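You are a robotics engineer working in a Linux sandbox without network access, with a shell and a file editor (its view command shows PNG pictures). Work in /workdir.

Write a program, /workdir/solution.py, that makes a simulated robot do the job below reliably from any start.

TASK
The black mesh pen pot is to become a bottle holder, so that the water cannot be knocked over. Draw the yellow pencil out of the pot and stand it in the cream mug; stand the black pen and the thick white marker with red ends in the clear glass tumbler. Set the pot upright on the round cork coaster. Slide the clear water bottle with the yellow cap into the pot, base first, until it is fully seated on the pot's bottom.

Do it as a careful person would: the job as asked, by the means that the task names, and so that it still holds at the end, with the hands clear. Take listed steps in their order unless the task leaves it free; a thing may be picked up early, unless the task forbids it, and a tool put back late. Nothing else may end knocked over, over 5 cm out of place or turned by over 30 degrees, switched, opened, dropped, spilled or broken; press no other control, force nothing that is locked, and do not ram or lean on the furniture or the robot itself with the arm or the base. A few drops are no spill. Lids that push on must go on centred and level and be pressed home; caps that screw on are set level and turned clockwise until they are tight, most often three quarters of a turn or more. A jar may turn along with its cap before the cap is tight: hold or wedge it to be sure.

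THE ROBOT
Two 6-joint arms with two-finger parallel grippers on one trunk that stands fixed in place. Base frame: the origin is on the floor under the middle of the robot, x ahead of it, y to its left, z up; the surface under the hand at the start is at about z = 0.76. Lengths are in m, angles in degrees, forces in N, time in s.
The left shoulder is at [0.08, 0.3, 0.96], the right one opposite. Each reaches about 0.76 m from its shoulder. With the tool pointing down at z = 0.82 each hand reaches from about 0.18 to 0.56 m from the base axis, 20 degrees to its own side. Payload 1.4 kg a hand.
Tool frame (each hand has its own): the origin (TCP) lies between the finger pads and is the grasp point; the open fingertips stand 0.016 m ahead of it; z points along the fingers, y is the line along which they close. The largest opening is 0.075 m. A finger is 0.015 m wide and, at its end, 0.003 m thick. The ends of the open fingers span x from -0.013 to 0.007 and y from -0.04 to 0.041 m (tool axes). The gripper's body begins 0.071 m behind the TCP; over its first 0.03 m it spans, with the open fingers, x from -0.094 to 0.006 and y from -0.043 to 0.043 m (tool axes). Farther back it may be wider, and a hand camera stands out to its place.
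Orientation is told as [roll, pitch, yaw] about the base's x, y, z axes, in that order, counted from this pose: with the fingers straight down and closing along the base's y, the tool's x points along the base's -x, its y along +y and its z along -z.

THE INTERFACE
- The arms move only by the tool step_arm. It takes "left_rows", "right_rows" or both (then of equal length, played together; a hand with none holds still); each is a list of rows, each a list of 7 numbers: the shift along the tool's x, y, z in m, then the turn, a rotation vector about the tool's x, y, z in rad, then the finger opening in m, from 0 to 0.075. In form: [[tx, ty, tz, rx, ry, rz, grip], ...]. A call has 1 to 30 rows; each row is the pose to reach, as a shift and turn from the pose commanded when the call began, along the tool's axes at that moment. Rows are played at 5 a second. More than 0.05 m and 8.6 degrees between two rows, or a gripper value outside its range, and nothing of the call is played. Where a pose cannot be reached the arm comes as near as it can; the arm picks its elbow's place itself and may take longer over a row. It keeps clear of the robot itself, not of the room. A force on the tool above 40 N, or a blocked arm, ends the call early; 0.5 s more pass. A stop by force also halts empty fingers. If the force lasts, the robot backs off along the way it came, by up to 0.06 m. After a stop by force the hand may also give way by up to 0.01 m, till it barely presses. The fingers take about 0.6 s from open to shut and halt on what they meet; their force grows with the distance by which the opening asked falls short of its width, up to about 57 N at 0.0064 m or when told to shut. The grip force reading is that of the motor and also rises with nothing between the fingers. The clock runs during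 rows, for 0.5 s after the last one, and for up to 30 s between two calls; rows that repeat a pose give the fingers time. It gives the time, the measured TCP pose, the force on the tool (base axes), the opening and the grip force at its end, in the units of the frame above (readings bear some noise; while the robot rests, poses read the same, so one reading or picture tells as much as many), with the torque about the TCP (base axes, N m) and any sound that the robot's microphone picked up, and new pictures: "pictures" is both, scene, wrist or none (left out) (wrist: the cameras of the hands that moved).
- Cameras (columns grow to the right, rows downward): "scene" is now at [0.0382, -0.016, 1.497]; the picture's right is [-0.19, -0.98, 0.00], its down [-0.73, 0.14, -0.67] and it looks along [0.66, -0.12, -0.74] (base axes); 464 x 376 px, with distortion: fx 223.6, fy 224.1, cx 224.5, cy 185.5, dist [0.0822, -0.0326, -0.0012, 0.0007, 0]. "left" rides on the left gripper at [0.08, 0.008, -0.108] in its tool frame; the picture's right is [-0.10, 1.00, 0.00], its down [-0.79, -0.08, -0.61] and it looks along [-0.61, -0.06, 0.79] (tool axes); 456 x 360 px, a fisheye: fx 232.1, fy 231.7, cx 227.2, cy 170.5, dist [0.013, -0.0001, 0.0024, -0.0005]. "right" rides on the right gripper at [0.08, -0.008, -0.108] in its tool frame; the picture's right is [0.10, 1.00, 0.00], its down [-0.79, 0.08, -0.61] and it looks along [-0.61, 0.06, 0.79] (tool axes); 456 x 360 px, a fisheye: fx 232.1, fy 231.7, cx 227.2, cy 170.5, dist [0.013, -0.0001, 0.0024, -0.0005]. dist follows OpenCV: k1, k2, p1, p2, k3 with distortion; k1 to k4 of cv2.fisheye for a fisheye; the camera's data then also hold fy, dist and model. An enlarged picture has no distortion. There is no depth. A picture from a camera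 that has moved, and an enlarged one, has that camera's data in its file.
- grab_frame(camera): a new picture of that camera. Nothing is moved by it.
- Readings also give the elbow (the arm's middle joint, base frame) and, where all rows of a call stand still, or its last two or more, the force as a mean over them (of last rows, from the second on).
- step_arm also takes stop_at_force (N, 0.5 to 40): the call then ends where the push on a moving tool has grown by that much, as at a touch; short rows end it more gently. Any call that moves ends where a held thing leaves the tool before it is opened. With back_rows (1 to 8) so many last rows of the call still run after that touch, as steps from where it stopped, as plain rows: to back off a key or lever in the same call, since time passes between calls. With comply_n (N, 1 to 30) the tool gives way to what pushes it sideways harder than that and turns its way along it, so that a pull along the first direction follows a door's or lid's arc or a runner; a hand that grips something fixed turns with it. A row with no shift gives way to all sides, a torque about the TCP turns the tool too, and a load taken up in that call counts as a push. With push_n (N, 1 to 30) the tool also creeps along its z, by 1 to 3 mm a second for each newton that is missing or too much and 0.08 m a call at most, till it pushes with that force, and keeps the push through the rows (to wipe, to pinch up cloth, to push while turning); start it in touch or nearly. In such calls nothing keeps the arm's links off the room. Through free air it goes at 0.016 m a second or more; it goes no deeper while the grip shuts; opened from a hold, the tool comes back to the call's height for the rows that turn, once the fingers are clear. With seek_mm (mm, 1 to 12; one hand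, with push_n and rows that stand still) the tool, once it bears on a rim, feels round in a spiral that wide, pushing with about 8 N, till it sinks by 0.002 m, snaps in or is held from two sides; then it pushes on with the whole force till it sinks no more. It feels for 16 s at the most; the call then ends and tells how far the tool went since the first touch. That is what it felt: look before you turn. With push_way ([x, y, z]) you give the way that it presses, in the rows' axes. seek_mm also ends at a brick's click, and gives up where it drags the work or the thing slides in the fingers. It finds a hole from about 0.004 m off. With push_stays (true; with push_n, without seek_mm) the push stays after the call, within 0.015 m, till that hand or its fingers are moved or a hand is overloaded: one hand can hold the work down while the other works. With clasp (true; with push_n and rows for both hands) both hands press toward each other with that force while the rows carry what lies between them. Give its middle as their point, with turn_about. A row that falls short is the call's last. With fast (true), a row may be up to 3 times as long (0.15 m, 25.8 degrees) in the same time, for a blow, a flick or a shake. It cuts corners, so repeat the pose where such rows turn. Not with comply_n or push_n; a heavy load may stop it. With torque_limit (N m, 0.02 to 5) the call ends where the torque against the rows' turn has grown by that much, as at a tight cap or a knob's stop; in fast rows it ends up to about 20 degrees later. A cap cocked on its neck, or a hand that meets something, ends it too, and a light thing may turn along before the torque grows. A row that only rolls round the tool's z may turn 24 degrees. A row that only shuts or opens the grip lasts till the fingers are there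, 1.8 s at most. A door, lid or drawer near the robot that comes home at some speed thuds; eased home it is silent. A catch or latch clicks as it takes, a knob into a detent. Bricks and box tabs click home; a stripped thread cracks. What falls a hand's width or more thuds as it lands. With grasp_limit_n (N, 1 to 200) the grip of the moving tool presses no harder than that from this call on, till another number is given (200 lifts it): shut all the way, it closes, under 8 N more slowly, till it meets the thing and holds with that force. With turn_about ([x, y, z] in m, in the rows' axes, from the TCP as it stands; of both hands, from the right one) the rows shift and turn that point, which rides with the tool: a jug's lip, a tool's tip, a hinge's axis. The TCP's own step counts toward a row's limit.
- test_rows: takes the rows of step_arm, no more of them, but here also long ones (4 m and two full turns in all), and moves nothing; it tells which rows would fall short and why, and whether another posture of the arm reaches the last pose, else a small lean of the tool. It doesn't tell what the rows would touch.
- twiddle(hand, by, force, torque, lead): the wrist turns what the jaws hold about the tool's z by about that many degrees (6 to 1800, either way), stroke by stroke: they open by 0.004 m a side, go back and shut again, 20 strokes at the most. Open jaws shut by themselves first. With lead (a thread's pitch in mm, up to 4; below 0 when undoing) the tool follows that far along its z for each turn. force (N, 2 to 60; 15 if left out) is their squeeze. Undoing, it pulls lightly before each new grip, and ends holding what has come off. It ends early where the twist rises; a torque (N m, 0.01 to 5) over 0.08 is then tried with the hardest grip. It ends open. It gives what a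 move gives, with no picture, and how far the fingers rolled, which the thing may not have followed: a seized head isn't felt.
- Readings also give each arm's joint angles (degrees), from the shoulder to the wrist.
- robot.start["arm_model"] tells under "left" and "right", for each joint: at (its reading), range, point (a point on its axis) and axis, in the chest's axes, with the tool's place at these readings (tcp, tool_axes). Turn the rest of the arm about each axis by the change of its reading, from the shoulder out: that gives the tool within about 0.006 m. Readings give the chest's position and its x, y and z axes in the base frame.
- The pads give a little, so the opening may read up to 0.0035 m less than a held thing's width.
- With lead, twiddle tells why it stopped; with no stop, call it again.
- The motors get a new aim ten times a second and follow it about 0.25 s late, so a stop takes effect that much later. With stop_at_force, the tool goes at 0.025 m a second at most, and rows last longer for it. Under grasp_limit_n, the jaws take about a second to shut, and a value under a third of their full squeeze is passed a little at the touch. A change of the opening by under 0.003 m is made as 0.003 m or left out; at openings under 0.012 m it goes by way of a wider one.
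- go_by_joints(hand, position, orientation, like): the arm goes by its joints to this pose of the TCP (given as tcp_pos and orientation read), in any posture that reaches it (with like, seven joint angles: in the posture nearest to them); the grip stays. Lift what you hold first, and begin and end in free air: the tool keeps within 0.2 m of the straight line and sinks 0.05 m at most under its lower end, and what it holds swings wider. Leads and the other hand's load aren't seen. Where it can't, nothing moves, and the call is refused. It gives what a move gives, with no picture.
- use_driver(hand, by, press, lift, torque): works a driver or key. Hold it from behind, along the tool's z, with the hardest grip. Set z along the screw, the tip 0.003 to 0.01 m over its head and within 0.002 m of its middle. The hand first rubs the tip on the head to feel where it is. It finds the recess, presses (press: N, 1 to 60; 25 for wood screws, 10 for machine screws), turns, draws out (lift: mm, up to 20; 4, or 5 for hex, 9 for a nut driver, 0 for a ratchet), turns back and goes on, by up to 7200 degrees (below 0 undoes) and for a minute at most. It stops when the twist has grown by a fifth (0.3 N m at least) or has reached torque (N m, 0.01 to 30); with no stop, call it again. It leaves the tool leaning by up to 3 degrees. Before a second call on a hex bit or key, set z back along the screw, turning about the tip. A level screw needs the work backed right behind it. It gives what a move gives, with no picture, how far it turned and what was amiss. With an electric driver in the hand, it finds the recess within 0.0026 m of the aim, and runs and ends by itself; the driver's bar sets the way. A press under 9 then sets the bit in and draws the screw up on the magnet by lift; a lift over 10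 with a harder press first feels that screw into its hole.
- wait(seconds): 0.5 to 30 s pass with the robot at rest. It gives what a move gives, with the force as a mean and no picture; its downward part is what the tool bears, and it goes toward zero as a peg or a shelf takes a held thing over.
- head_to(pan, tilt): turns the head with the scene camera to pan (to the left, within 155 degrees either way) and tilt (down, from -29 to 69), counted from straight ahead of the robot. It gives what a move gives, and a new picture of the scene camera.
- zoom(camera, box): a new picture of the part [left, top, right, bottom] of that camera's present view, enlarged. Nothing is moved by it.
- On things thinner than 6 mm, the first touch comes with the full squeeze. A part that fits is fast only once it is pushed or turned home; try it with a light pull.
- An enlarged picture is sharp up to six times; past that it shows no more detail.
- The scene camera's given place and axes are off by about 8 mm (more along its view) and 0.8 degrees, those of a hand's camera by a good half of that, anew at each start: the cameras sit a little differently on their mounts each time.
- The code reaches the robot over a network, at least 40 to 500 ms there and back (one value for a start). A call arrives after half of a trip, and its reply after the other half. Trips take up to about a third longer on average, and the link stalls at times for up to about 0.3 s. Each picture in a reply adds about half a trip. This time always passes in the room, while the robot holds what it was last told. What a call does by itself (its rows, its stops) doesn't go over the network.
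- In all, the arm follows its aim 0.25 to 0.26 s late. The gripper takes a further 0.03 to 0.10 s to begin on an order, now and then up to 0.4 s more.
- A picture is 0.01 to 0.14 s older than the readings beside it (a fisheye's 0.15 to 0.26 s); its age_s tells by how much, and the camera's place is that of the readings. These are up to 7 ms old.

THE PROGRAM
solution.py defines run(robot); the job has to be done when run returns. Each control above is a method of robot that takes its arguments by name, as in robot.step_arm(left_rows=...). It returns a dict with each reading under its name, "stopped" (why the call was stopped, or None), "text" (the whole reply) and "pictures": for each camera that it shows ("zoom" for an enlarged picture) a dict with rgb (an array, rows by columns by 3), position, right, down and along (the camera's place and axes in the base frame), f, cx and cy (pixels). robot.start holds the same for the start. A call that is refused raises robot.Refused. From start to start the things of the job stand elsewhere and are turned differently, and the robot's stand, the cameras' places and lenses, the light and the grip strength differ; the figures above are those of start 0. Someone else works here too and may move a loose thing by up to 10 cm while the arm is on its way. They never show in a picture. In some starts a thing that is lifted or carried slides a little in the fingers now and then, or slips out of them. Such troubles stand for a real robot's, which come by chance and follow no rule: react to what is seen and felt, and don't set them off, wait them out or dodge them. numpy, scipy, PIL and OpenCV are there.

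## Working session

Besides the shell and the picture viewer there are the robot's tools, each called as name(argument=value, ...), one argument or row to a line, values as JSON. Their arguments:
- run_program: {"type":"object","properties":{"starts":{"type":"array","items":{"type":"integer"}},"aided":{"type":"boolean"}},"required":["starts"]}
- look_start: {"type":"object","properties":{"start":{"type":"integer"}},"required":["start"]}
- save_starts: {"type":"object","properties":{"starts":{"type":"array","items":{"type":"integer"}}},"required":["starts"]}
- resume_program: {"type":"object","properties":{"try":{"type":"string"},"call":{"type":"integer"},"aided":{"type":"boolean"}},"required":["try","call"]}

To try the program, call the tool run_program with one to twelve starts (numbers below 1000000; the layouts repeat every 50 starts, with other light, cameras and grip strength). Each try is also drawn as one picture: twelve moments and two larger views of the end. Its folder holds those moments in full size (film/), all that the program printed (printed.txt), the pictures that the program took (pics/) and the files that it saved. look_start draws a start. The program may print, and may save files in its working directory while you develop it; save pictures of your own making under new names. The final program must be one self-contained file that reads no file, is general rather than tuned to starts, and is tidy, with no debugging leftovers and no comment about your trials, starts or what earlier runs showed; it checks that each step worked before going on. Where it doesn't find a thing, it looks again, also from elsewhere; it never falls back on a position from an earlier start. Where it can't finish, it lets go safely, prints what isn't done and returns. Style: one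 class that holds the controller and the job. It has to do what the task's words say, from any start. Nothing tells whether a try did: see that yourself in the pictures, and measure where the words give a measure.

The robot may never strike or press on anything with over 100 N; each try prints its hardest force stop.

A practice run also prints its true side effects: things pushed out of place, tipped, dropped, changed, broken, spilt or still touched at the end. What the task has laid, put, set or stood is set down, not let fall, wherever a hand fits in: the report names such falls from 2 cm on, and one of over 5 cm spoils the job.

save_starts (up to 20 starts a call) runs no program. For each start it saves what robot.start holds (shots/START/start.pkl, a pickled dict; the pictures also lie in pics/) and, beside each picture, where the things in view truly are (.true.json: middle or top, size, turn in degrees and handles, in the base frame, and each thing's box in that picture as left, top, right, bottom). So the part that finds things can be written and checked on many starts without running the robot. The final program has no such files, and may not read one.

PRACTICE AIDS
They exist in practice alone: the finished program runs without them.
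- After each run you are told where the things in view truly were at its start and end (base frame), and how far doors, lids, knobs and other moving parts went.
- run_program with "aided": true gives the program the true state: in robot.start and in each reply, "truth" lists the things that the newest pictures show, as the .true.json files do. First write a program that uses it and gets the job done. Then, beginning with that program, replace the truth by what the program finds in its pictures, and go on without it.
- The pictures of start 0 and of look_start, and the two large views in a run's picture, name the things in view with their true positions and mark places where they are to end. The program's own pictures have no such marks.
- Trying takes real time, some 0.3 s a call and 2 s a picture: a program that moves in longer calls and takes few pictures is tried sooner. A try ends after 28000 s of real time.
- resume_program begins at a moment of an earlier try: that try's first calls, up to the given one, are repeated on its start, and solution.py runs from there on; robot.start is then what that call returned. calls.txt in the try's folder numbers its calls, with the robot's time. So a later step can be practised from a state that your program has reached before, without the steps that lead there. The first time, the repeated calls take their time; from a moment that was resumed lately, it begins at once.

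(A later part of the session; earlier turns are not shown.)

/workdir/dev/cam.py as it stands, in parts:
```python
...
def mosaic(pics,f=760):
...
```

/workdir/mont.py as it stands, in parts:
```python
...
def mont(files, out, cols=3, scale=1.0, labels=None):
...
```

View /workdir/view/a.png

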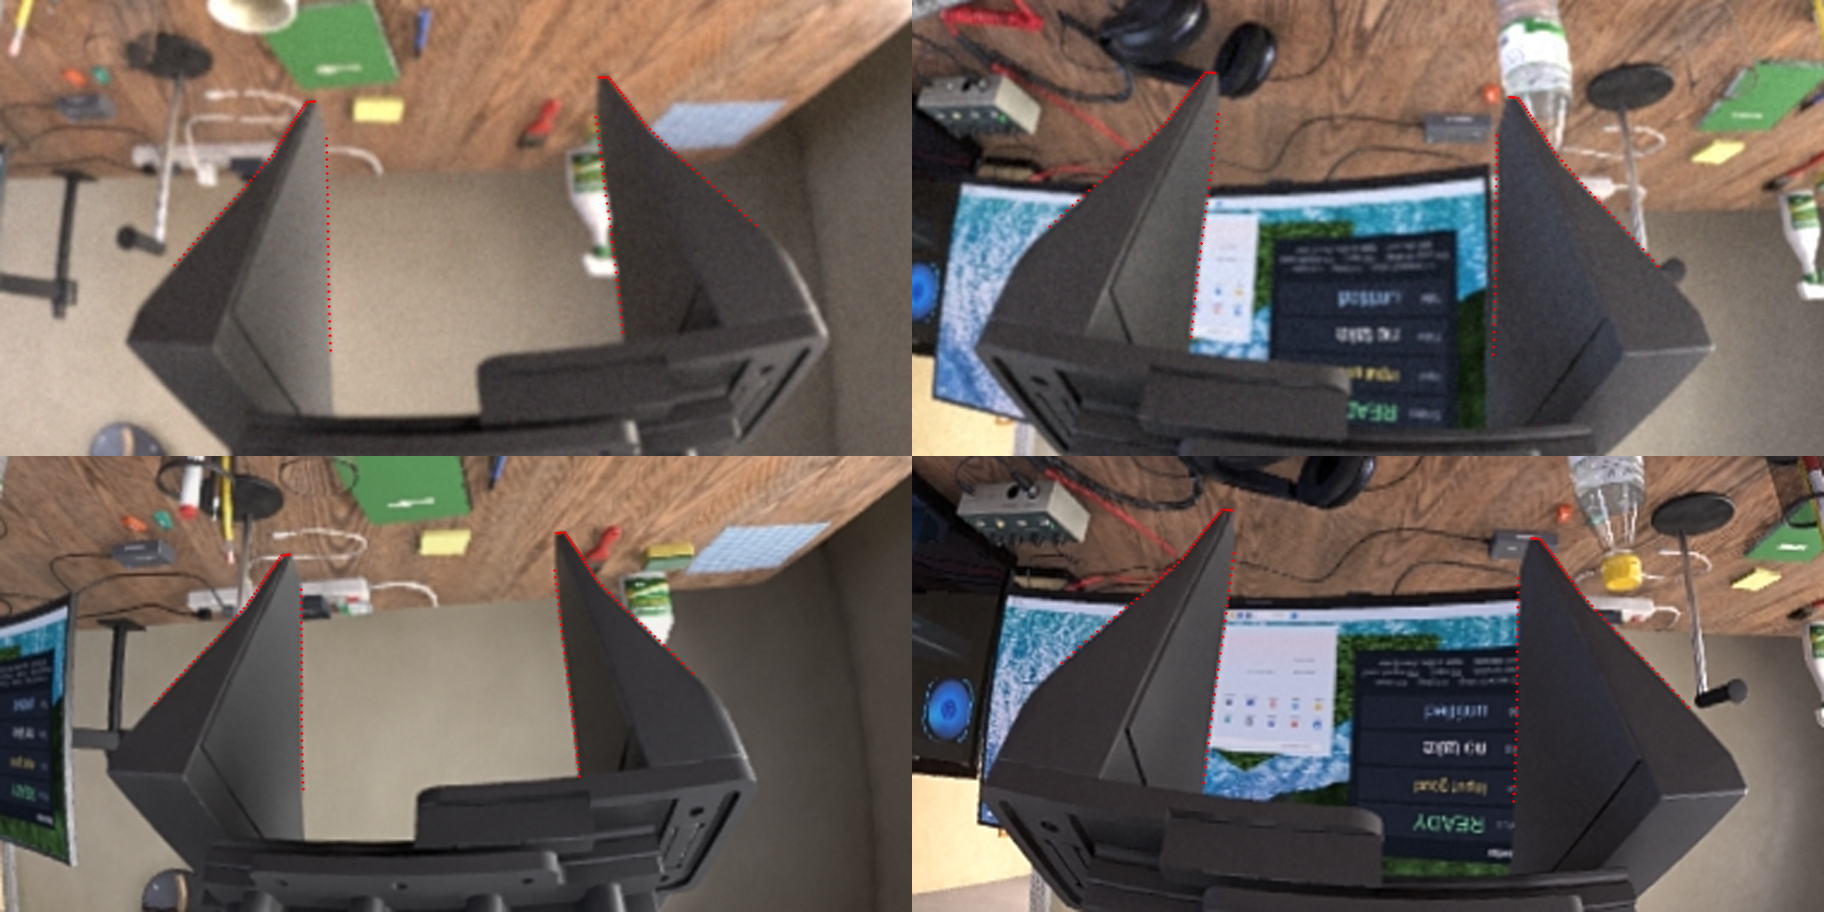

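```bash
cd /workdir; ls; ls dev runs; cat dev/kin.py dev/cam.py dev/reg.py
```

```text
dev
mont.py
pics
runs
shots
solution.py
start0
view
dev:
ba_004_start0.pkl
ba_004_start1.pkl
cam.py
ex1.py
ex2.py
ex3.py
ex4.py
exbase.py
kin.py
reach.py
reg.py
reg_004_start0.pkl
reg_004_start1.pkl
t1.py
t2.py
t3.py
t4.py
t5.py
t6.py
t7.py

runs:
003_start0
004_start0
004_start1
005_start0
006_start10
006_start13
006_start14
006_start17
006_start2
006_start3
006_start4
006_start5
006_start6
006_start7
006_start8
006_start9
import numpy as np
from scipy.spatial.transform import Rotation as Rot
R0=np.diag([-1.,1,-1])
def rot(v):
    v=np.asarray(v,float); a=np.linalg.norm(v)
    if a<1e-12: return np.eye(3)
    k=v/a; K=np.array([[0,-k[2],k[1]],[k[2],0,-k[0]],[-k[1],k[0],0]])
    return np.eye(3)+np.sin(a)*K+(1-np.cos(a))*K@K
def rotvec(R): return Rot.from_matrix(R).as_rotvec()
def rpy(o): return Rot.from_euler('xyz',o,degrees=True).as_matrix()@R0
def aim(az,dip,roll=0):
    """tool z at azimuth az, dip below horizontal (deg)"""
    return rot([0,0,np.radians(az)])@rot([0,np.radians(dip-90),0])@R0@rot([0,0,np.radians(roll)])
class Chain:
    def __init__(s,m,chest=(0,0,0.96)):
        k=[0,1,3,4,5,6]
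        s.q0=np.radians(np.array(m['at'])[k]); s.lim=np.radians(np.array(m['range'])[k])
        s.pt=np.array(m['point'])[k]+chest; s.ax=np.array(m['axis'])[k]; s.ax/=np.linalg.norm(s.ax,axis=1)[:,None]
        s.tcp=np.array(m['tcp'])+chest; s.R=Rot.from_matrix(np.array(m['tool_axes']).T).as_matrix()
    def fk(s,q,full=False):
        R=np.eye(3); t=np.zeros(3); P=[];A=[]
        for i in range(6):
            P.append(R@s.pt[i]+t); A.append(R@s.ax[i])
            Ri=rot(s.ax[i]*(q[i]-s.q0[i])); t=t+R@(s.pt[i]-Ri@s.pt[i]); R=R@Ri
        p=R@s.tcp+t
        return (p,R@s.R,np.array(P),np.array(A)) if full else (p,R@s.R)
    def ik(s,p,R,q=None,n=60):
        q=s.q0.copy() if q is None else q.copy()
        for _ in range(n):
            pp,RR,P,A=s.fk(q,True)
            e=np.r_[p-pp,0.2*rotvec(R@RR.T)]
            if np.linalg.norm(e)<1e-4: break
            J=np.r_[np.cross(A,pp-P).T,0.2*A.T]
            dq=np.linalg.solve(J.T@J+1e-4*np.eye(6),J.T@e)
            dq*=min(1,0.4/np.abs(dq).max())
            q=np.clip(q+dq,s.lim[:,0],s.lim[:,1])
        return q,np.linalg.norm(e)
import cv2, numpy as np
TABLE=0.76
class View:
    """A picture with its camera."""
    def __init__(s,pic):
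        s.rgb=pic['rgb']; s.p=np.array(pic['position'],float)
        M=np.array([pic['right'],pic['down'],pic['along']],float).T
        U,_,Vt=np.linalg.svd(M); s.R=U@Vt
        s.f=np.array([pic['f'],pic.get('fy',pic['f'])]); s.c=np.array([pic['cx'],pic['cy']])
        s.k=np.array(pic['dist'],float) if 'dist' in pic else None; s.model=pic.get('model')
    def lens(s,X):
        X=np.asarray(X,float)
        if s.model=='fisheye':
            r=np.maximum(np.hypot(X[...,0],X[...,1]),1e-12); t=np.arctan2(r,X[...,2]); t2=t*t
            d=t*(1+t2*(s.k[0]+t2*(s.k[1]+t2*(s.k[2]+t2*s.k[3]))))
            xy=X[...,:2]*(d/r)[...,None]
        else:
            xy=X[...,:2]/np.maximum(X[...,2:],1e-6)
            if s.model=='radial':
                x,y=xy[...,0],xy[...,1]; r2=x*x+y*y; k=s.k; g=1+r2*(k[0]+r2*(k[1]+r2*k[4]))
                xy=np.stack([x*g+2*k[2]*x*y+k[3]*(r2+2*x*x),y*g+k[2]*(r2+2*y*y)+2*k[3]*x*y],-1)
        return xy*s.f+s.c
    def unlens(s,uv):
        xy=(np.asarray(uv,float)-s.c)/s.f
        if s.model=='fisheye':
            d=np.maximum(np.hypot(xy[...,0],xy[...,1]),1e-12); t=d.copy()
            for _ in range(4):
                t2=t*t; t=d/(1+t2*(s.k[0]+t2*(s.k[1]+t2*(s.k[2]+t2*s.k[3]))))
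            return np.concatenate([xy*(np.sin(t)/d)[...,None],np.cos(t)[...,None]],-1)
        X=np.concatenate([xy,np.ones_like(xy[...,:1])],-1)
        return X/np.linalg.norm(X,axis=-1,keepdims=True)
    def project(s,P): return s.lens((np.asarray(P)-s.p)@s.R)
    def rays(s,uv): return s.unlens(uv)@s.R.T
    def hit(s,uv,z):
        d=s.rays(uv); return s.p+d*((z-s.p[2])/d[...,2:])
def mosaic(pics,f=760):
    vs=[View(p) for p in pics]
    lo=np.min([(0-v.c)/v.f for v in vs],0); hi=np.max([(np.array(v.rgb.shape[1::-1])-1-v.c)/v.f for v in vs],0)
    W,H=((hi-lo)*f).astype(int); c=-lo*f
    acc=np.zeros((H,W,3),np.float32); wt=np.zeros((H,W),np.float32)
    for v in vs:
        h,w=v.rgb.shape[:2]; k=f/v.f[0]
        M=np.array([[k,0,c[0]-k*v.c[0]],[0,k,c[1]-k*v.c[1]]])
        e=np.minimum.outer(np.minimum(np.arange(h),np.arange(h)[::-1]),np.minimum(np.arange(w),np.arange(w)[::-1])).astype(np.float32)
        e=cv2.warpAffine(np.minimum(e,16)**2,M,(W,H))
        acc+=cv2.warpAffine(v.rgb.astype(np.float32),M,(W,H),flags=cv2.INTER_CUBIC,borderMode=cv2.BORDER_REPLICATE)*e[...,None]; wt+=e
    m=View(pics[0]); m.rgb=np.clip(acc/np.maximum(wt,1e-6)[...,None],0,255).astype(np.uint8); m.f=np.array([f,f],float); m.c=c
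    return m
import cv2, numpy as np
from kin import *; from cam import *
from scipy.optimize import least_squares
def blur(a,s): return cv2.GaussianBlur(a,(0,0),s)
def logs(rgb,s=0):
    a=rgb.astype(np.float32)
    return np.log((blur(a,s) if s else a)+6)
def wood_like(rgb,where):
    L=logs(rgb,1.0); a=L[...,0]-L[...,1]; b=L[...,1]-L[...,2]; y=L[...,1]
    w=where&(a+b>0.2)
    if w.sum()<50: return np.zeros(a.shape,bool)
    am,bm,ym=np.median(a[w]),np.median(b[w]),np.median(y[w])
    m=(np.abs(a-am)<0.6*am)&(np.abs(b-bm-(a-am)*0.8)<0.14)&(y>ym-0.9)&(rgb.max(2)<253)
    m=cv2.morphologyEx(m.astype(np.uint8),cv2.MORPH_CLOSE,np.ones((2,2),np.uint8))
    return cv2.erode(m,np.ones((3,3),np.uint8))>0
def grain(y,mask,s0=0.8,s1=4.0):
    m=mask.astype(np.float32)
    d=blur(y*m,s0)/(blur(m,s0)+1e-3)-blur(y*m,s1)/(blur(m,s1)+1e-3); d*=m
    return d/np.sqrt(blur(d*d,8)/(blur(m,8)+1e-3)+1e-4)
class Desk:
    def __init__(s,m):
        s.view=m; H,W=m.rgb.shape[:2]
        P=m.hit(np.stack(np.meshgrid(np.arange(W),np.arange(H)),-1),TABLE)
        core=(P[...,0]>0.45)&(P[...,0]<0.8)&(np.abs(P[...,1])<0.4)
        s.mask=wood_like(m.rgb,core)&(P[...,0]>0.33)&(P[...,0]<1.25)
        s.y=logs(m.rgb).mean(2); s.rays={}
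    def render(s,v):
        H,W=v.rgb.shape[:2]; key=(H,W,*v.f,*v.c)
        if key not in s.rays:
            g=np.stack(np.meshgrid((np.arange(3*W)-1)/3,(np.arange(3*H)-1)/3),-1)
            s.rays[key]=v.unlens(g).astype(np.float32)
        m=s.view; d=v.p-m.p
        Hm=m.R.T@(np.outer(d,v.R[2])+(TABLE-v.p[2])*v.R)
        K=np.array([[m.f[0],0,m.c[0]],[0,m.f[1],m.c[1]],[0,0,1]])
        X=cv2.transform(s.rays[key],np.vstack([K@Hm,v.R[2]]).astype(np.float32))
        ok=(X[...,3]<-0.12)&(X[...,2]<0); z=np.where(ok,X[...,2],1)
        u=np.where(ok,X[...,0]/z,-9); w=np.where(ok,X[...,1]/z,-9)
        y=cv2.resize(cv2.remap(s.y,u,w,cv2.INTER_LINEAR),(W,H),interpolation=cv2.INTER_AREA)
        k=cv2.resize(cv2.remap(s.mask.astype(np.float32),u,w,cv2.INTER_LINEAR),(W,H),interpolation=cv2.INTER_AREA)
        return y,k>0.95
def nudge(p,R,x): return p+x[:3],rot(x[3:])@R
def jac(v,P):
    """pixel change per shift and turn of the camera"""
    X=(P-v.p)@v.R; u=v.lens(X)
    D=np.stack([(v.lens(X+1e-5*e)-u)/1e-5 for e in np.eye(3)],-1)@v.R.T
    r=P-v.p
    return u,np.concatenate([-D,np.cross(D,r[:,None,:])],-1)
def coarse(desk,v,y,wood,reach):
    ym,mm=desk.render(v); A=grain(ym,mm,1.0,6); B=grain(y,wood,1.0,6)
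    h=14; Bp=cv2.copyMakeBorder(B,*[reach]*4,cv2.BORDER_CONSTANT); C=[];N=[]
    for j in range(h,A.shape[0]-h,12):
        for i in range(h,A.shape[1]-h,12):
            if mm[j-h:j+h+1,i-h:i+h+1].mean()<0.6 or wood[j-h:j+h+1,i-h:i+h+1].mean()<0.2: continue
            T=A[j-h:j+h+1,i-h:i+h+1]
            N.append(cv2.matchTemplate(Bp[j-h:j+h+1+2*reach,i-h:i+h+1+2*reach],T,cv2.TM_CCORR)/(T*T).sum()); C.append((i,j))
    if len(C)<8: return False
    N=np.array(N); C=np.array(C,float); n=len(C); P=v.hit(C,TABLE); _,J=jac(v,P)
    best=N.reshape(n,-1).argmax(1); D=np.stack([best%N.shape[2],best//N.shape[2]],-1)-reach
    val=N.reshape(n,-1).max(1); pr=np.maximum(val,0.01)**4; pr/=pr.sum()
    rng=np.random.default_rng(0); idx=rng.choice(n,(1500,3),p=pr)
    Js=J[idx].reshape(-1,6,6); Ds=D[idx].reshape(-1,6); W=np.diag([1/0.01**2]*3+[1/0.06**2]*3)
    X=np.linalg.solve(Js.transpose(0,2,1)@Js+W,(Js.transpose(0,2,1)@Ds[...,None]))[...,0]
    E=np.rint(np.einsum('nij,hj->hni',J,X)).astype(int)+reach; inside=((E>=0)&(E<=2*reach)).all(-1); E=np.clip(E,0,2*reach)
    S=(np.maximum(N[np.arange(n)[None],E[...,1],E[...,0]],0)**2*inside).sum(1)
    x=X[S.argmax()]
    for tol in (4,3,2):
        w=np.linalg.norm(J@x-D,axis=1)<tol
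        Jw=J[w].reshape(-1,6); x=np.linalg.solve(Jw.T@Jw+W,Jw.T@D[w].ravel())
    v.p,v.R=nudge(v.p,v.R,x); return w.sum()
def fine(desk,v,y,wood,s0=0.9):
    ym,mm=desk.render(v); m=mm&wood
    A=grain(ym,m,s0+0.2); B=grain(y,m,s0); m=cv2.erode(m.astype(np.uint8),np.ones((3,3),np.uint8)).astype(np.float32)
    gx=cv2.Sobel(A+B,cv2.CV_32F,1,0,ksize=1)/4*m; gy=cv2.Sobel(A+B,cv2.CV_32F,0,1,ksize=1)/4*m; e=(A-B)*m
    n=16; H,W=(np.array(A.shape)//n)
    cell=lambda a:a[:H*n,:W*n].reshape(H,n,W,n).sum((1,3)).ravel()
    cnt=cell(m); ncc=cell(A*B*m)/np.sqrt(cell(A*A*m)*cell(B*B*m)+1e-6)
    ok=(cnt>80)&(ncc>0.5)
    G=np.stack([cell(gx*gx),cell(gx*gy),cell(gx*gy),cell(gy*gy)],-1).reshape(-1,2,2)[ok]+0.5*np.eye(2)
    b=np.stack([cell(gx*e),cell(gy*e)],-1)[ok]
    U,V=np.meshgrid(np.arange(A.shape[1],dtype=np.float32),np.arange(A.shape[0],dtype=np.float32))
    C=np.stack([cell(U*m),cell(V*m)],-1)[ok]/cnt[ok,None]
    D=np.linalg.solve(G,b[...,None])[...,0]
    var=np.maximum(cell(e*e)[ok]/cnt[ok],0.15)*12
    I=np.linalg.inv(np.linalg.inv(G/var[:,None,None])+0.1**2*np.eye(2))
    return v.hit(C,TABLE),C+D,np.linalg.cholesky(I).transpose(0,2,1),ncc[ok]
def register(desk,v,reach=30,verbose=False):
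    _,mm=desk.render(v); y=logs(v.rgb).mean(2); wood=wood_like(v.rgb,mm)
    p0,R0_=v.p.copy(),v.R.copy()
    n0=coarse(desk,v,y,wood,reach)
    if not n0: return None
    if reach>12: n0=coarse(desk,v,y,wood,8)
    for it in range(4):
        P,uv,S,ncc=fine(desk,v,y,wood)
        if len(P)<6: return None
        for _ in range(3):
            u,J=jac(v,P); r=(S@(uv-u)[...,None])[...,0]; Jw=S@J
            w=1/(1+(r*r).sum(1)/6); Hs=np.einsum('n,nij,nik->jk',w,Jw,Jw)
            x=np.linalg.solve(Hs+np.diag([1e4]*3+[300]*3),np.einsum('n,nij,ni->j',w,Jw,r))
            v.p,v.R=nudge(v.p,v.R,x)
    sd=np.sqrt(np.diag(np.linalg.inv(Hs)))
    if verbose: print('n0',n0,'n',len(P),'ncc %.2f'%np.median(ncc),'chi %.2f'%np.median(np.linalg.norm(r,axis=1)),'dp',np.round(1000*(v.p-p0),1),'dw',np.round(np.degrees(rotvec(v.R@R0_.T)),2),'sd',np.round(1000*sd[:3],1),np.round(np.degrees(sd[3:]),2))
    return (P-desk.view.p)@desk.view.R,uv,S
```

```bash
cd /workdir; cat dev/exbase.py dev/ex4.py dev/t2.py dev/t3.py dev/t4.py dev/t7.py
```

```text
import pickle, time
class Ex:
    verbose=False
    def __init__(s,robot):
        s.r=robot; s.last=robot.start; s.log=[('start',robot.start)]
        s.ch={h:Chain(robot.start['arm_model'][h]) for h in ('left','right')}
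        s.cmd={h:s.pose(h) for h in s.ch}; s.grip={h:0.075 for h in s.ch}
    def pose(s,h): return np.array(s.last[h+'_tcp_pos']),rpy(s.last[h+'_orientation'])
    def rec(s,tag,rep):
        s.log.append((tag,rep))
        if 'left_tcp_pos' in rep: s.last=rep
        return rep
    def move(s,h,p,R,step=0.03,ang=7,tag='move',**kw):
        p0,R0_=s.cmd[h]; p=np.array(p,float)
        d=R0_.T@(p-p0); w=rotvec(R0_.T@R)
        n=int(max(1,np.ceil(np.linalg.norm(d)/step),np.ceil(np.degrees(np.linalg.norm(w))/ang)))
        rows=[[*(d*k/n),*(w*k/n),s.grip[h]] for k in range(1,n+1)]
        rows=[[float(x) for x in r] for r in rows+[rows[-1]]]
        t=time.time()
        rep=s.rec(tag,s.r.step_arm(**{h+'_rows':rows},**kw)); s.cmd[h]=(p,R)
        pm,Rm=s.pose(h)
        if s.verbose: print(tag,h,'t',rep['t'],'real %.1f'%(time.time()-t),'err mm',np.round(1000*(pm-p),1),'deg',np.round(np.degrees(rotvec(Rm@R.T)),1),rep['stopped'],rep[h+'_wrist_force'])
        return rep
    def save(s): pickle.dump(s.log,open('log.pkl','wb'))
    def both(s,T,tag='look',**kw):
        D={h:(s.cmd[h][1].T@(np.array(p)-s.cmd[h][0]),rotvec(s.cmd[h][1].T@R)) for h,(p,R) in T.items()}
        n=int(max(max(1,np.ceil(np.linalg.norm(d)/0.035),np.ceil(np.degrees(np.linalg.norm(w))/7)) for d,w in D.values()))
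        A={h+'_rows':[[float(x) for x in (*(d*k/n),*(w*k/n),s.grip[h])] for k in [*range(1,n+1),n]] for h,(d,w) in D.items()}
        rep=s.rec(tag,s.r.step_arm(**A,**kw))
        for h,(p,R) in T.items(): s.cmd[h]=(np.array(p),R)
        if 'short' in rep['text'] or rep['stopped']: print(rep['text'])
def zoom_at(e,cam,v,P,half,tag):
    u=v.project(np.array(P)); H,W=v.rgb.shape[:2]
    return e.rec(tag,e.r.zoom(camera=cam,box=[int(max(0,u[0]-half)),int(max(0,u[1]-half*H/W)),int(min(W,u[0]+half)),int(min(H,u[1]+half*H/W))]))
def run(robot):
    e=Ex(robot); S=(('left',1),('right',-1))
    pot=np.array([t for t in robot.start['truth'] if t['name']=='pen pot'][0]['centre'])
    e.both({h:([min(e.cmd[h][0][0],0.44)+0*sg,0.3*sg,1.01],aim(0,75)) for h,sg in S},tag='move')
    e.both({h:([0.30,0.36*sg,1.08],aim(5*sg,60)) for h,sg in S},pictures='wrist')
    rep=e.rec('head',robot.head_to(pan=0,tilt=52))
    P=rep['pictures']['scene']; H,W=P['rgb'].shape[:2]; sc=View(P)
    f=P['f']; cx,cy=P['cx'],P['cy']
    for i in (-1,0,1):
        for j in (0,1):
            u=cx+i*0.50*f; v=cy+(-0.24+0.42*j)*f
            w=0.28*f; hh=w*H/W
            e.rec('map',robot.zoom(camera='scene',box=[int(u-w),int(v-hh),int(u+w),int(v+hh)]))
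    zoom_at(e,'scene',sc,pot+[0,0,0.04],39,'pens')
    for x,y,z,az,dip in ((0.40,0.32,1.05,0,72),(0.55,0.26,1.07,-35,42),(0.42,0.12,1.07,-5,45)):
        e.both({h:([x,y*sg,z],aim(az*sg,dip)) for h,sg in S},pictures='wrist')
    e.both({'right':([0.40,-0.22,1.07],aim(40,62))},pictures='wrist',tag='pens')
    az0=np.degrees(np.arctan2(pot[1]-0.3,pot[0]-0.06))
    for da,dip,back,z in ((-30,58,0.07,0.99),(30,58,0.07,0.99),(0,42,0.04,0.965)):
        a=np.radians(az0+da)
        e.both({'left':([pot[0]-back*np.cos(a),pot[1]-back*np.sin(a),z],aim(az0+da,dip))},pictures='wrist',tag='pens')
    e.save()
import sys,pickle,time; sys.path[:0]=['dev','.']
from reg import *
from mont import mont
r=sys.argv[1]
L=pickle.load(open(f'runs/{r}/log.pkl','rb'))
desk=Desk(mosaic([x['pictures']['zoom'] for t,x in L if t=='map']))
ims=[]; out=[]
for t,x in L:
    if t!='look': continue
    h=[k for k in x['pictures'] if k in('left','right')][0]
    v=View(x['pictures'][h]); t0=time.time()
    print(h[0],x[h+'_orientation'][1],end=' ')
    o=register(desk,v,verbose=True)
    if o is None: print('fail')
    out.append((h,x,v.p,v.R,o))
    if len(out)%15==1:
        y,m=desk.render(v); w=wood_like(v.rgb,m)
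        ims+=[v.rgb[...,::-1]]+[cv2.cvtColor(np.clip(128+50*g,0,255).astype(np.uint8),cv2.COLOR_GRAY2BGR) for g in (grain(y,m),grain(logs(v.rgb).mean(2),w))]
print(time.time()-t0)
mont(ims,'view/a.png',3,1.2); pickle.dump(out,open(f'dev/reg_{r}.pkl','wb'))
import sys,pickle,time; sys.path[:0]=['dev','.']
from reg import *
np.set_printoptions(precision=2,suppress=True,linewidth=200)
r=sys.argv[1]
L=pickle.load(open(f'runs/{r}/log.pkl','rb')); st=L[0][1]
out=pickle.load(open(f'dev/reg_{r}.pkl','rb'))
m=View([x for t,x in L if t=='map'][0]['pictures']['zoom'])
V=[]
for h,x,p,R,o in out:
    if o is None: continue
    v=View(x['pictures'][h]); v.p0,v.R0=v.p,v.R; v.p,v.R=p,R; v.o=o; v.h=h; v.x=x; V.append(v)
def pts(o,p,R):
    d=o[0]@R.T; return p+d*((TABLE-p[2])/d[:,2:])
R00=m.R.copy()
for it in range(6):
    Hs=np.zeros((2,2)); b=np.zeros(2); keep=[]; chi=[]
    for v in V:
        P=pts(v.o,m.p,m.R); u,J=jac(v,P); S=v.o[2]
        Js=np.stack([(v.project(pts(v.o,m.p,rot(1e-5*e)@m.R))-u)/1e-5 for e in np.eye(3)[:2]],-1)
        rr=(S@(v.o[1]-u)[...,None])[...,0]; w=1/(1+(rr*rr).sum(1)/3); Jw=S@np.concatenate([J,Js],-1)
        H=np.einsum('n,nij,nik->jk',w,Jw,Jw); g=np.einsum('n,nij,ni->j',w,Jw,rr); Hi=np.linalg.inv(H[:6,:6])
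        Hs+=H[6:,6:]-H[6:,:6]@Hi@H[:6,6:]; b+=g[6:]-H[6:,:6]@Hi@g[:6]; keep.append((Hi,H,g)); chi.append(np.median(np.linalg.norm(rr,axis=1))); v.H=H[:6,:6]
    x=np.linalg.solve(Hs,b); m.R=rot([*x,0])@m.R
    for v,(Hi,H,g) in zip(V,keep): v.p,v.R=nudge(v.p,v.R,Hi@(g[:6]-H[:6,6:]@x))
    print(np.degrees(rotvec(m.R@R00.T)),np.mean(chi),np.degrees(np.sqrt(np.diag(np.linalg.inv(Hs)))))
pickle.dump((V,m),open(f'dev/ba_{r}.pkl','wb'))
for h in ('left','right'):
    C=Chain(st['arm_model'][h]); W=[v for v in V if v.h==h]
    Q=np.array([np.radians(np.array(v.x[h+'_joint angles'])[[0,1,3,4,5,6]]) for v in W])
    Tp=[np.array(v.x[h+'_tcp_pos']) for v in W]; TR=[rpy(v.x[h+'_orientation']) for v in W]
    print(h,'fk err',np.abs([C.fk(q)[0]-p for q,p in zip(Q,Tp)]).max()*1000)
    for v,q,p,R in zip(W,Q,Tp,TR):
        print(np.degrees(q).round(0),'cam',R.T@(v.p0-p)*1000,'dp',R.T@(v.p-v.p0)*1000,'dw',np.degrees(R.T@rotvec(v.R@v.R0.T)))
import sys,pickle,time; sys.path[:0]=['dev','.']
from reg import *
np.set_printoptions(precision=2,suppress=True,linewidth=200)
r=sys.argv[1]
st=pickle.load(open(f'runs/{r}/log.pkl','rb'))[0][1]
V,m=pickle.load(open(f'dev/ba_{r}.pkl','rb'))
V=[v for v in V if abs(v.p[2]-v.p0[2])<0.015]
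for v in V:
    h=v.h; C=Chain(st['arm_model'][h]); v.q=np.radians(np.array(v.x[h+'_joint angles'])[[0,1,3,4,5,6]])
    v.tp,v.tR,P,A=C.fk(v.q,True); v.J=np.r_[np.cross(A,v.p0-P).T,A.T]
    com=[(P[1]+P[2])/2,(P[2]+P[3])/2,(P[3]+P[4])/2,v.tp+v.tR@[-0.04,0,-0.11]]; ms=[1.4,1.0,0.5,0.8]; first=[1,2,3,5]
    v.tau=np.array([sum(A[j]@np.cross(c-P[j],[0,0,-9.8*mm]) for c,mm,f in zip(com,ms,first) if j<=f) for j in range(6)])
    v.e=np.r_[v.p-v.p0,rotvec(v.R@v.R0.T)]
def design(v,kind):
    k=v.h=='right'; cols=[]; pri=[]
    # world: shift, yaw, scale
    for e in np.eye(3): cols.append(np.r_[e,0,0,0]); pri.append(0.01)
    cols.append(np.r_[np.cross([0,0,1],v.p0-m.p),0,0,1]); pri.append(0.02)
    cols.append(np.r_[v.p0-[m.p[0],m.p[1],TABLE],0,0,0]); pri.append(0.02)
    for a in (0,1):
        on=float(a==k)
        for e in v.tR.T: cols.append(on*np.r_[e,0,0,0]); pri.append(0.005)
        for e in v.tR.T: cols.append(on*np.r_[0,0,0,e]); pri.append(0.01)
        for j in range(6): cols.append(on*v.J[:,j]); pri.append(0.04)
        if 'c' in kind:
            for j in range(1,6): cols.append(on*v.J[:,j]*v.tau[j]); pri.append(0.004 if j<3 else 0.02)
        if 'g' in kind:
            for j in range(6): cols.append(on*v.J[:,j]*(v.q[j]-np.radians([15,10,80,45,90,0])[j])); pri.append(0.02)
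        if 'b' in kind:
            for j in range(4,6): cols.append(on*v.J[:,j]*np.tanh(v.tau[j]/0.01)); pri.append(0.02)
    return np.array(cols).T,np.array(pri)
for kind in ['','c','g','cg','cgb']:
    H=0;g=0
    for v in V:
        D,pri=design(v,kind); W=np.linalg.inv(np.linalg.inv(v.H)+np.diag([0.0005]*3+[0.002]*3)**2); H=H+D.T@W@D; g=g+D.T@W@v.e
    x=np.linalg.solve(H+np.diag(pri**-2.),g)
    E=np.array([(v.e-design(v,kind)[0]@x) for v in V]); E=np.c_[E[:,:3]*1000,np.degrees(E[:,3:])]
    print(kind,'rms',np.sqrt((E**2).mean(0)),'world',x[:3]*1000,np.degrees(x[3]),x[4]*100)
    n=(len(x)-5)//2
    for a in (0,1):
        y=x[5+a*n:5+(a+1)*n]; print('   cam',y[:3]*1000,np.degrees(y[3:6]),'off',np.degrees(y[6:12]),'rest',np.degrees(y[12:]))
    if kind==sys.argv[2]:
        for v,e in zip(V,E): print(v.h[0],np.degrees(v.q).round(0),v.tau,e)
import sys,pickle,time,glob; sys.path[:0]=['dev','.']
from reg import *
from mont import mont
from scipy.ndimage import map_coordinates
np.set_printoptions(precision=2,suppress=True,linewidth=200)
def mount(h):
    s=1 if h=='left' else -1
    along=np.array([-0.610,-0.060*s,0.790]); right=np.array([-0.098*s,0.995,0]); along/=np.linalg.norm(along); right-=along*(right@along); right/=np.linalg.norm(right)
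    return np.array([0.080,0.008*s,-0.108]),np.c_[right,np.cross(along,right),along]
D=[]; M=[]
for f in sorted(glob.glob('runs/006_*/log.pkl')):
    L=pickle.load(open(f,'rb'))
    for h in('left','right'):
        X=[x for t,x in L if h in x.get('pictures',{}) and t in('look','start')]
        v=View(X[1]['pictures'][h]); R=rpy(X[1][h+'_orientation']); M.append((R.T@(v.p-X[1][h+'_tcp_pos']))*[1,1 if h=='left' else -1,1]); v.p0,v.R0=mount(h); v.gap=X[1][h+'_finger_gap']
        G=0
        for x in X:
            y=blur(x['pictures'][h]['rgb'].astype(np.float32),0.8); g=np.sqrt((cv2.Sobel(y,cv2.CV_32F,1,0)**2+cv2.Sobel(y,cv2.CV_32F,0,1)**2).sum(2)); G=G+np.log(g+8)/len(X)
        v.G=G; D.append(v)
print(np.mean(M,0)*1000,np.std(M,0)*1000)
def outline(s):
    # outer edge (x=0.007): y offsets at z stations; inner edge y offsets
    zo=[0.0145,0.004,-0.008,-0.020,-0.032,-0.044]; 
    outer=np.c_[np.full(6,0.007),s[:6],zo]
    inner=np.c_[[-0.006,-0.02,-0.035,-0.05],s[6:10],[0.015,0.001,-0.014,-0.029]]
    seg=lambda P,n:np.concatenate([a+(b-a)*np.linspace(0,1,n,endpoint=False)[:,None] for a,b in zip(P[:-1],P[1:])])
    P=np.r_[seg(outer,8),seg(inner,10),np.c_[np.full(4,0.007),np.linspace(0.0005,0.002,4),np.full(4,s[10])]]
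    P[:,1]+=0.0375
    return np.r_[P,P*[1,-1,1]]
def score(v,P,X,G):
    R=Rot.from_rotvec(X[:,3:]).as_matrix()@v.R0
    uv=v.lens(np.einsum('nki,nij->nkj',P[None]-(v.p0+X[:,:3])[:,None],R)).astype(np.float32)
    return map_coordinates(G,[uv[...,1],uv[...,0]],order=1,mode='nearest').mean(1)
sd=np.array([0.003]*3+[0.006]*3)
def fit(v,P):
    rng=np.random.default_rng(0); mu=np.zeros(6); C=np.diag((sd*1.5)**2)
    for it in range(14):
        X=rng.multivariate_normal(mu,C,1500 if it==0 else 300); G=blur(v.G,2.0) if it<2 else v.G
        s=score(v,P,X,G)-0.003*((X/sd)**2).sum(1); E=X[np.argsort(-s)[:30]]; mu=E.mean(0); C=1.3*np.cov(E.T)+0.1*C
    return mu,s.max()
s=np.array([0.0033,0.0055,0.008,0.0117,0.0168,0.022,0,0.001,0.002,0.003,0.016])
from scipy.optimize import minimize
for rnd in range(4):
    P=outline(s); F=[fit(v,P) for v in D]; X=np.array([f[0] for f in F])
    print('mean',X.mean(0)[:3]*1000,np.degrees(X.mean(0)[3:]),'sd',X.std(0)[:3]*1000,np.degrees(X.std(0)[3:]),np.mean([f[1] for f in F]),np.min([f[1] for f in F]))
    if rnd==3: break
    Xc=X-X.mean(0)*[1,0,1,0,1,0]
    s=minimize(lambda s:-sum(score(v,outline(s/1000),x[None],v.G)[0] for v,x in zip(D,Xc)),s*1000,method='Powell',bounds=[(a*1000-3,a*1000+3) for a in s]).x/1000; print(s*1000)
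print(np.c_[X[:,:3]*1000,np.degrees(X[:,3:])][:8])
ims=[]
for v,x in list(zip(D,X))[:4]:
    im=cv2.resize(v.rgb[110:300,40:420,::-1],None,fx=2.4,fy=2.4,interpolation=cv2.INTER_CUBIC)
    v.p,v.R=nudge(v.p0,v.R0,x)
    for u in (v.project(P)-[40,110]+0.5)*2.4-0.5: cv2.circle(im,(int(u[0]*16),int(u[1]*16)),12,(0,0,255),-1,cv2.LINE_AA,4)
    ims.append(im)
mont(ims,'view/a.png',2,1)
```

```bash
cd /workdir; cat mont.py; python3 - <<'E'
import sys,pickle; sys.path[:0]=['dev','.']
from reg import *
from mont import mont
L=pickle.load(open('runs/006_start3/log.pkl','rb'))
print([(t,list(x.get('pictures',{}))) for t,x in L])
m=mosaic([x['pictures']['zoom'] for t,x in L if t=='map'])
print(m.rgb.shape)
cv2.imwrite('view/a.png',m.rgb[...,::-1])
ims=[]
for t,x in L:
    if t in('look','pens'):
        for k,p in x['pictures'].items(): ims.append(p['rgb'][...,::-1])
mont(ims,'view/b.png',4,1)
for t in L[0][1]['truth']: print(t)
E
```

```text
import sys, cv2, numpy as np
def mont(files, out, cols=3, scale=1.0, labels=None):
    ims=[cv2.imread(f) if isinstance(f,str) else f for f in files]
    ims=[cv2.resize(i,None,fx=scale,fy=scale,interpolation=cv2.INTER_CUBIC) for i in ims]
    h=max(i.shape[0] for i in ims); w=max(i.shape[1] for i in ims)
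    rows=(len(ims)+cols-1)//cols
    M=np.zeros((rows*h,cols*w,3),np.uint8)
    for k,i in enumerate(ims):
        r,c=divmod(k,cols); M[r*h:r*h+i.shape[0],c*w:c*w+i.shape[1]]=i
        if labels: cv2.putText(M,str(labels[k]),(c*w+4,r*h+16),0,0.5,(0,255,255),1)
    cv2.imwrite(out,M)
if __name__=='__main__':
    mont(sys.argv[4:],sys.argv[1],int(sys.argv[2]),float(sys.argv[3]),[f.split('/')[-1] for f in sys.argv[4:]])
[('start', ['scene', 'right', 'left']), ('move', []), ('look', ['right', 'left']), ('head', ['scene']), ('map', ['zoom']), ('map', ['zoom']), ('map', ['zoom']), ('map', ['zoom']), ('map', ['zoom']), ('map', ['zoom']), ('pens', ['zoom']), ('look', ['right', 'left']), ('look', ['right', 'left']), ('look', ['right', 'left']), ('pens', ['right']), ('pens', ['left']), ('pens', ['left']), ('pens', ['left'])]
(656, 1149, 3)
{'name': 'pencil', 'centre': [0.422, -0.052, 0.849], 'size': [0.172, 0.008, 0.008], 'yaw': 127.0, 'tilt': 96, 'foot_top_z': [0.763, 0.935]}
{'name': 'mug', 'centre': [0.436, 0.188, 0.807], 'size': [0.116, 0.078, 0.095], 'yaw': -159.0, 'tilt': 0, 'foot_top_z': [0.76, 0.855], 'handles': [[0.386, 0.168, 0.815]]}
{'name': 'marker pen', 'centre': [0.412, -0.012, 0.831], 'size': [0.135, 0.02, 0.018], 'yaw': -7.0, 'tilt': 90, 'foot_top_z': [0.764, 0.899]}
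{'name': 'tumbler', 'centre': [0.565, 0.1, 0.806], 'size': [0.08, 0.078, 0.092], 'yaw': -12.0, 'tilt': 0, 'foot_top_z': [0.76, 0.852]}
{'name': 'pen', 'centre': [0.431, -0.024, 0.835], 'size': [0.142, 0.012, 0.01], 'yaw': -178.0, 'tilt': 91, 'foot_top_z': [0.763, 0.906]}
{'name': 'pen pot', 'centre': [0.403, -0.026, 0.809], 'size': [0.08, 0.08, 0.098], 'yaw': -114.0, 'tilt': 0, 'foot_top_z': [0.76, 0.858]}
{'name': 'coaster', 'centre': [0.548, -0.173, 0.763], 'size': [0.1, 0.1, 0.006], 'yaw': 160.0, 'tilt': 0, 'foot_top_z': [0.76, 0.766]}
{'name': 'water bottle', 'centre': [0.392, -0.225, 0.866], 'size': [0.064, 0.064, 0.213], 'yaw': -114.0, 'tilt': 0, 'foot_top_z': [0.76, 0.973]}
{'name': 'lid', 'centre': [0.392, -0.225, 0.97], 'size': [0.032, 0.032, 0.013], 'yaw': -114.0, 'tilt': 0, 'foot_top_z': [0.963, 0.976]}
{'name': 'headphones', 'centre': [0.638, -0.578, 0.802], 'size': [0.218, 0.187, 0.085], 'yaw': -90.0, 'tilt': 0, 'foot_top_z': [0.759, 0.846]}
{'name': 'headphone lead', 'centre': [0.62, -0.567, 0.77], 'corners': [[0.766, -0.472, 0.762], [0.523, -0.425, 0.762], [0.433, -0.606, 0.793], [0.703, -0.766, 0.774]], 'top_z': 0.805}
{'name': 'escape key', 'centre': [0.464, -0.616, 0.795], 'handles': [[0.463, -0.616, 0.799]], 'moves': 'slides', 'axis': [0.09, 0.02, -1.0], 'now': -0.0, 'shut_open': [0.0, 0.004]}
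{'name': 'memory stick', 'centre': [0.8, -0.203, 0.764], 'size': [0.018, 0.008, 0.053], 'yaw': -78.0, 'tilt': 90, 'foot_top_z': [0.76, 0.768]}
{'name': 'backtick key', 'centre': [0.44, -0.621, 0.792], 'handles': [[0.439, -0.621, 0.797]], 'moves': 'slides', 'axis': [0.09, 0.02, -1.0], 'now': -0.0, 'shut_open': [0.0, 0.004]}
{'name': 'function one key', 'centre': [0.468, -0.64, 0.795], 'handles': [[0.467, -0.64, 0.799]], 'moves': 'slides', 'axis': [0.09, 0.02, -1.0], 'now': -0.0, 'shut_open': [0.0, 0.004]}
{'name': 'memory stick', 'centre': [0.8, -0.152, 0.764], 'size': [0.018, 0.008, 0.053], 'yaw': -103.0, 'tilt': 90, 'foot_top_z': [0.76, 0.768]}
```

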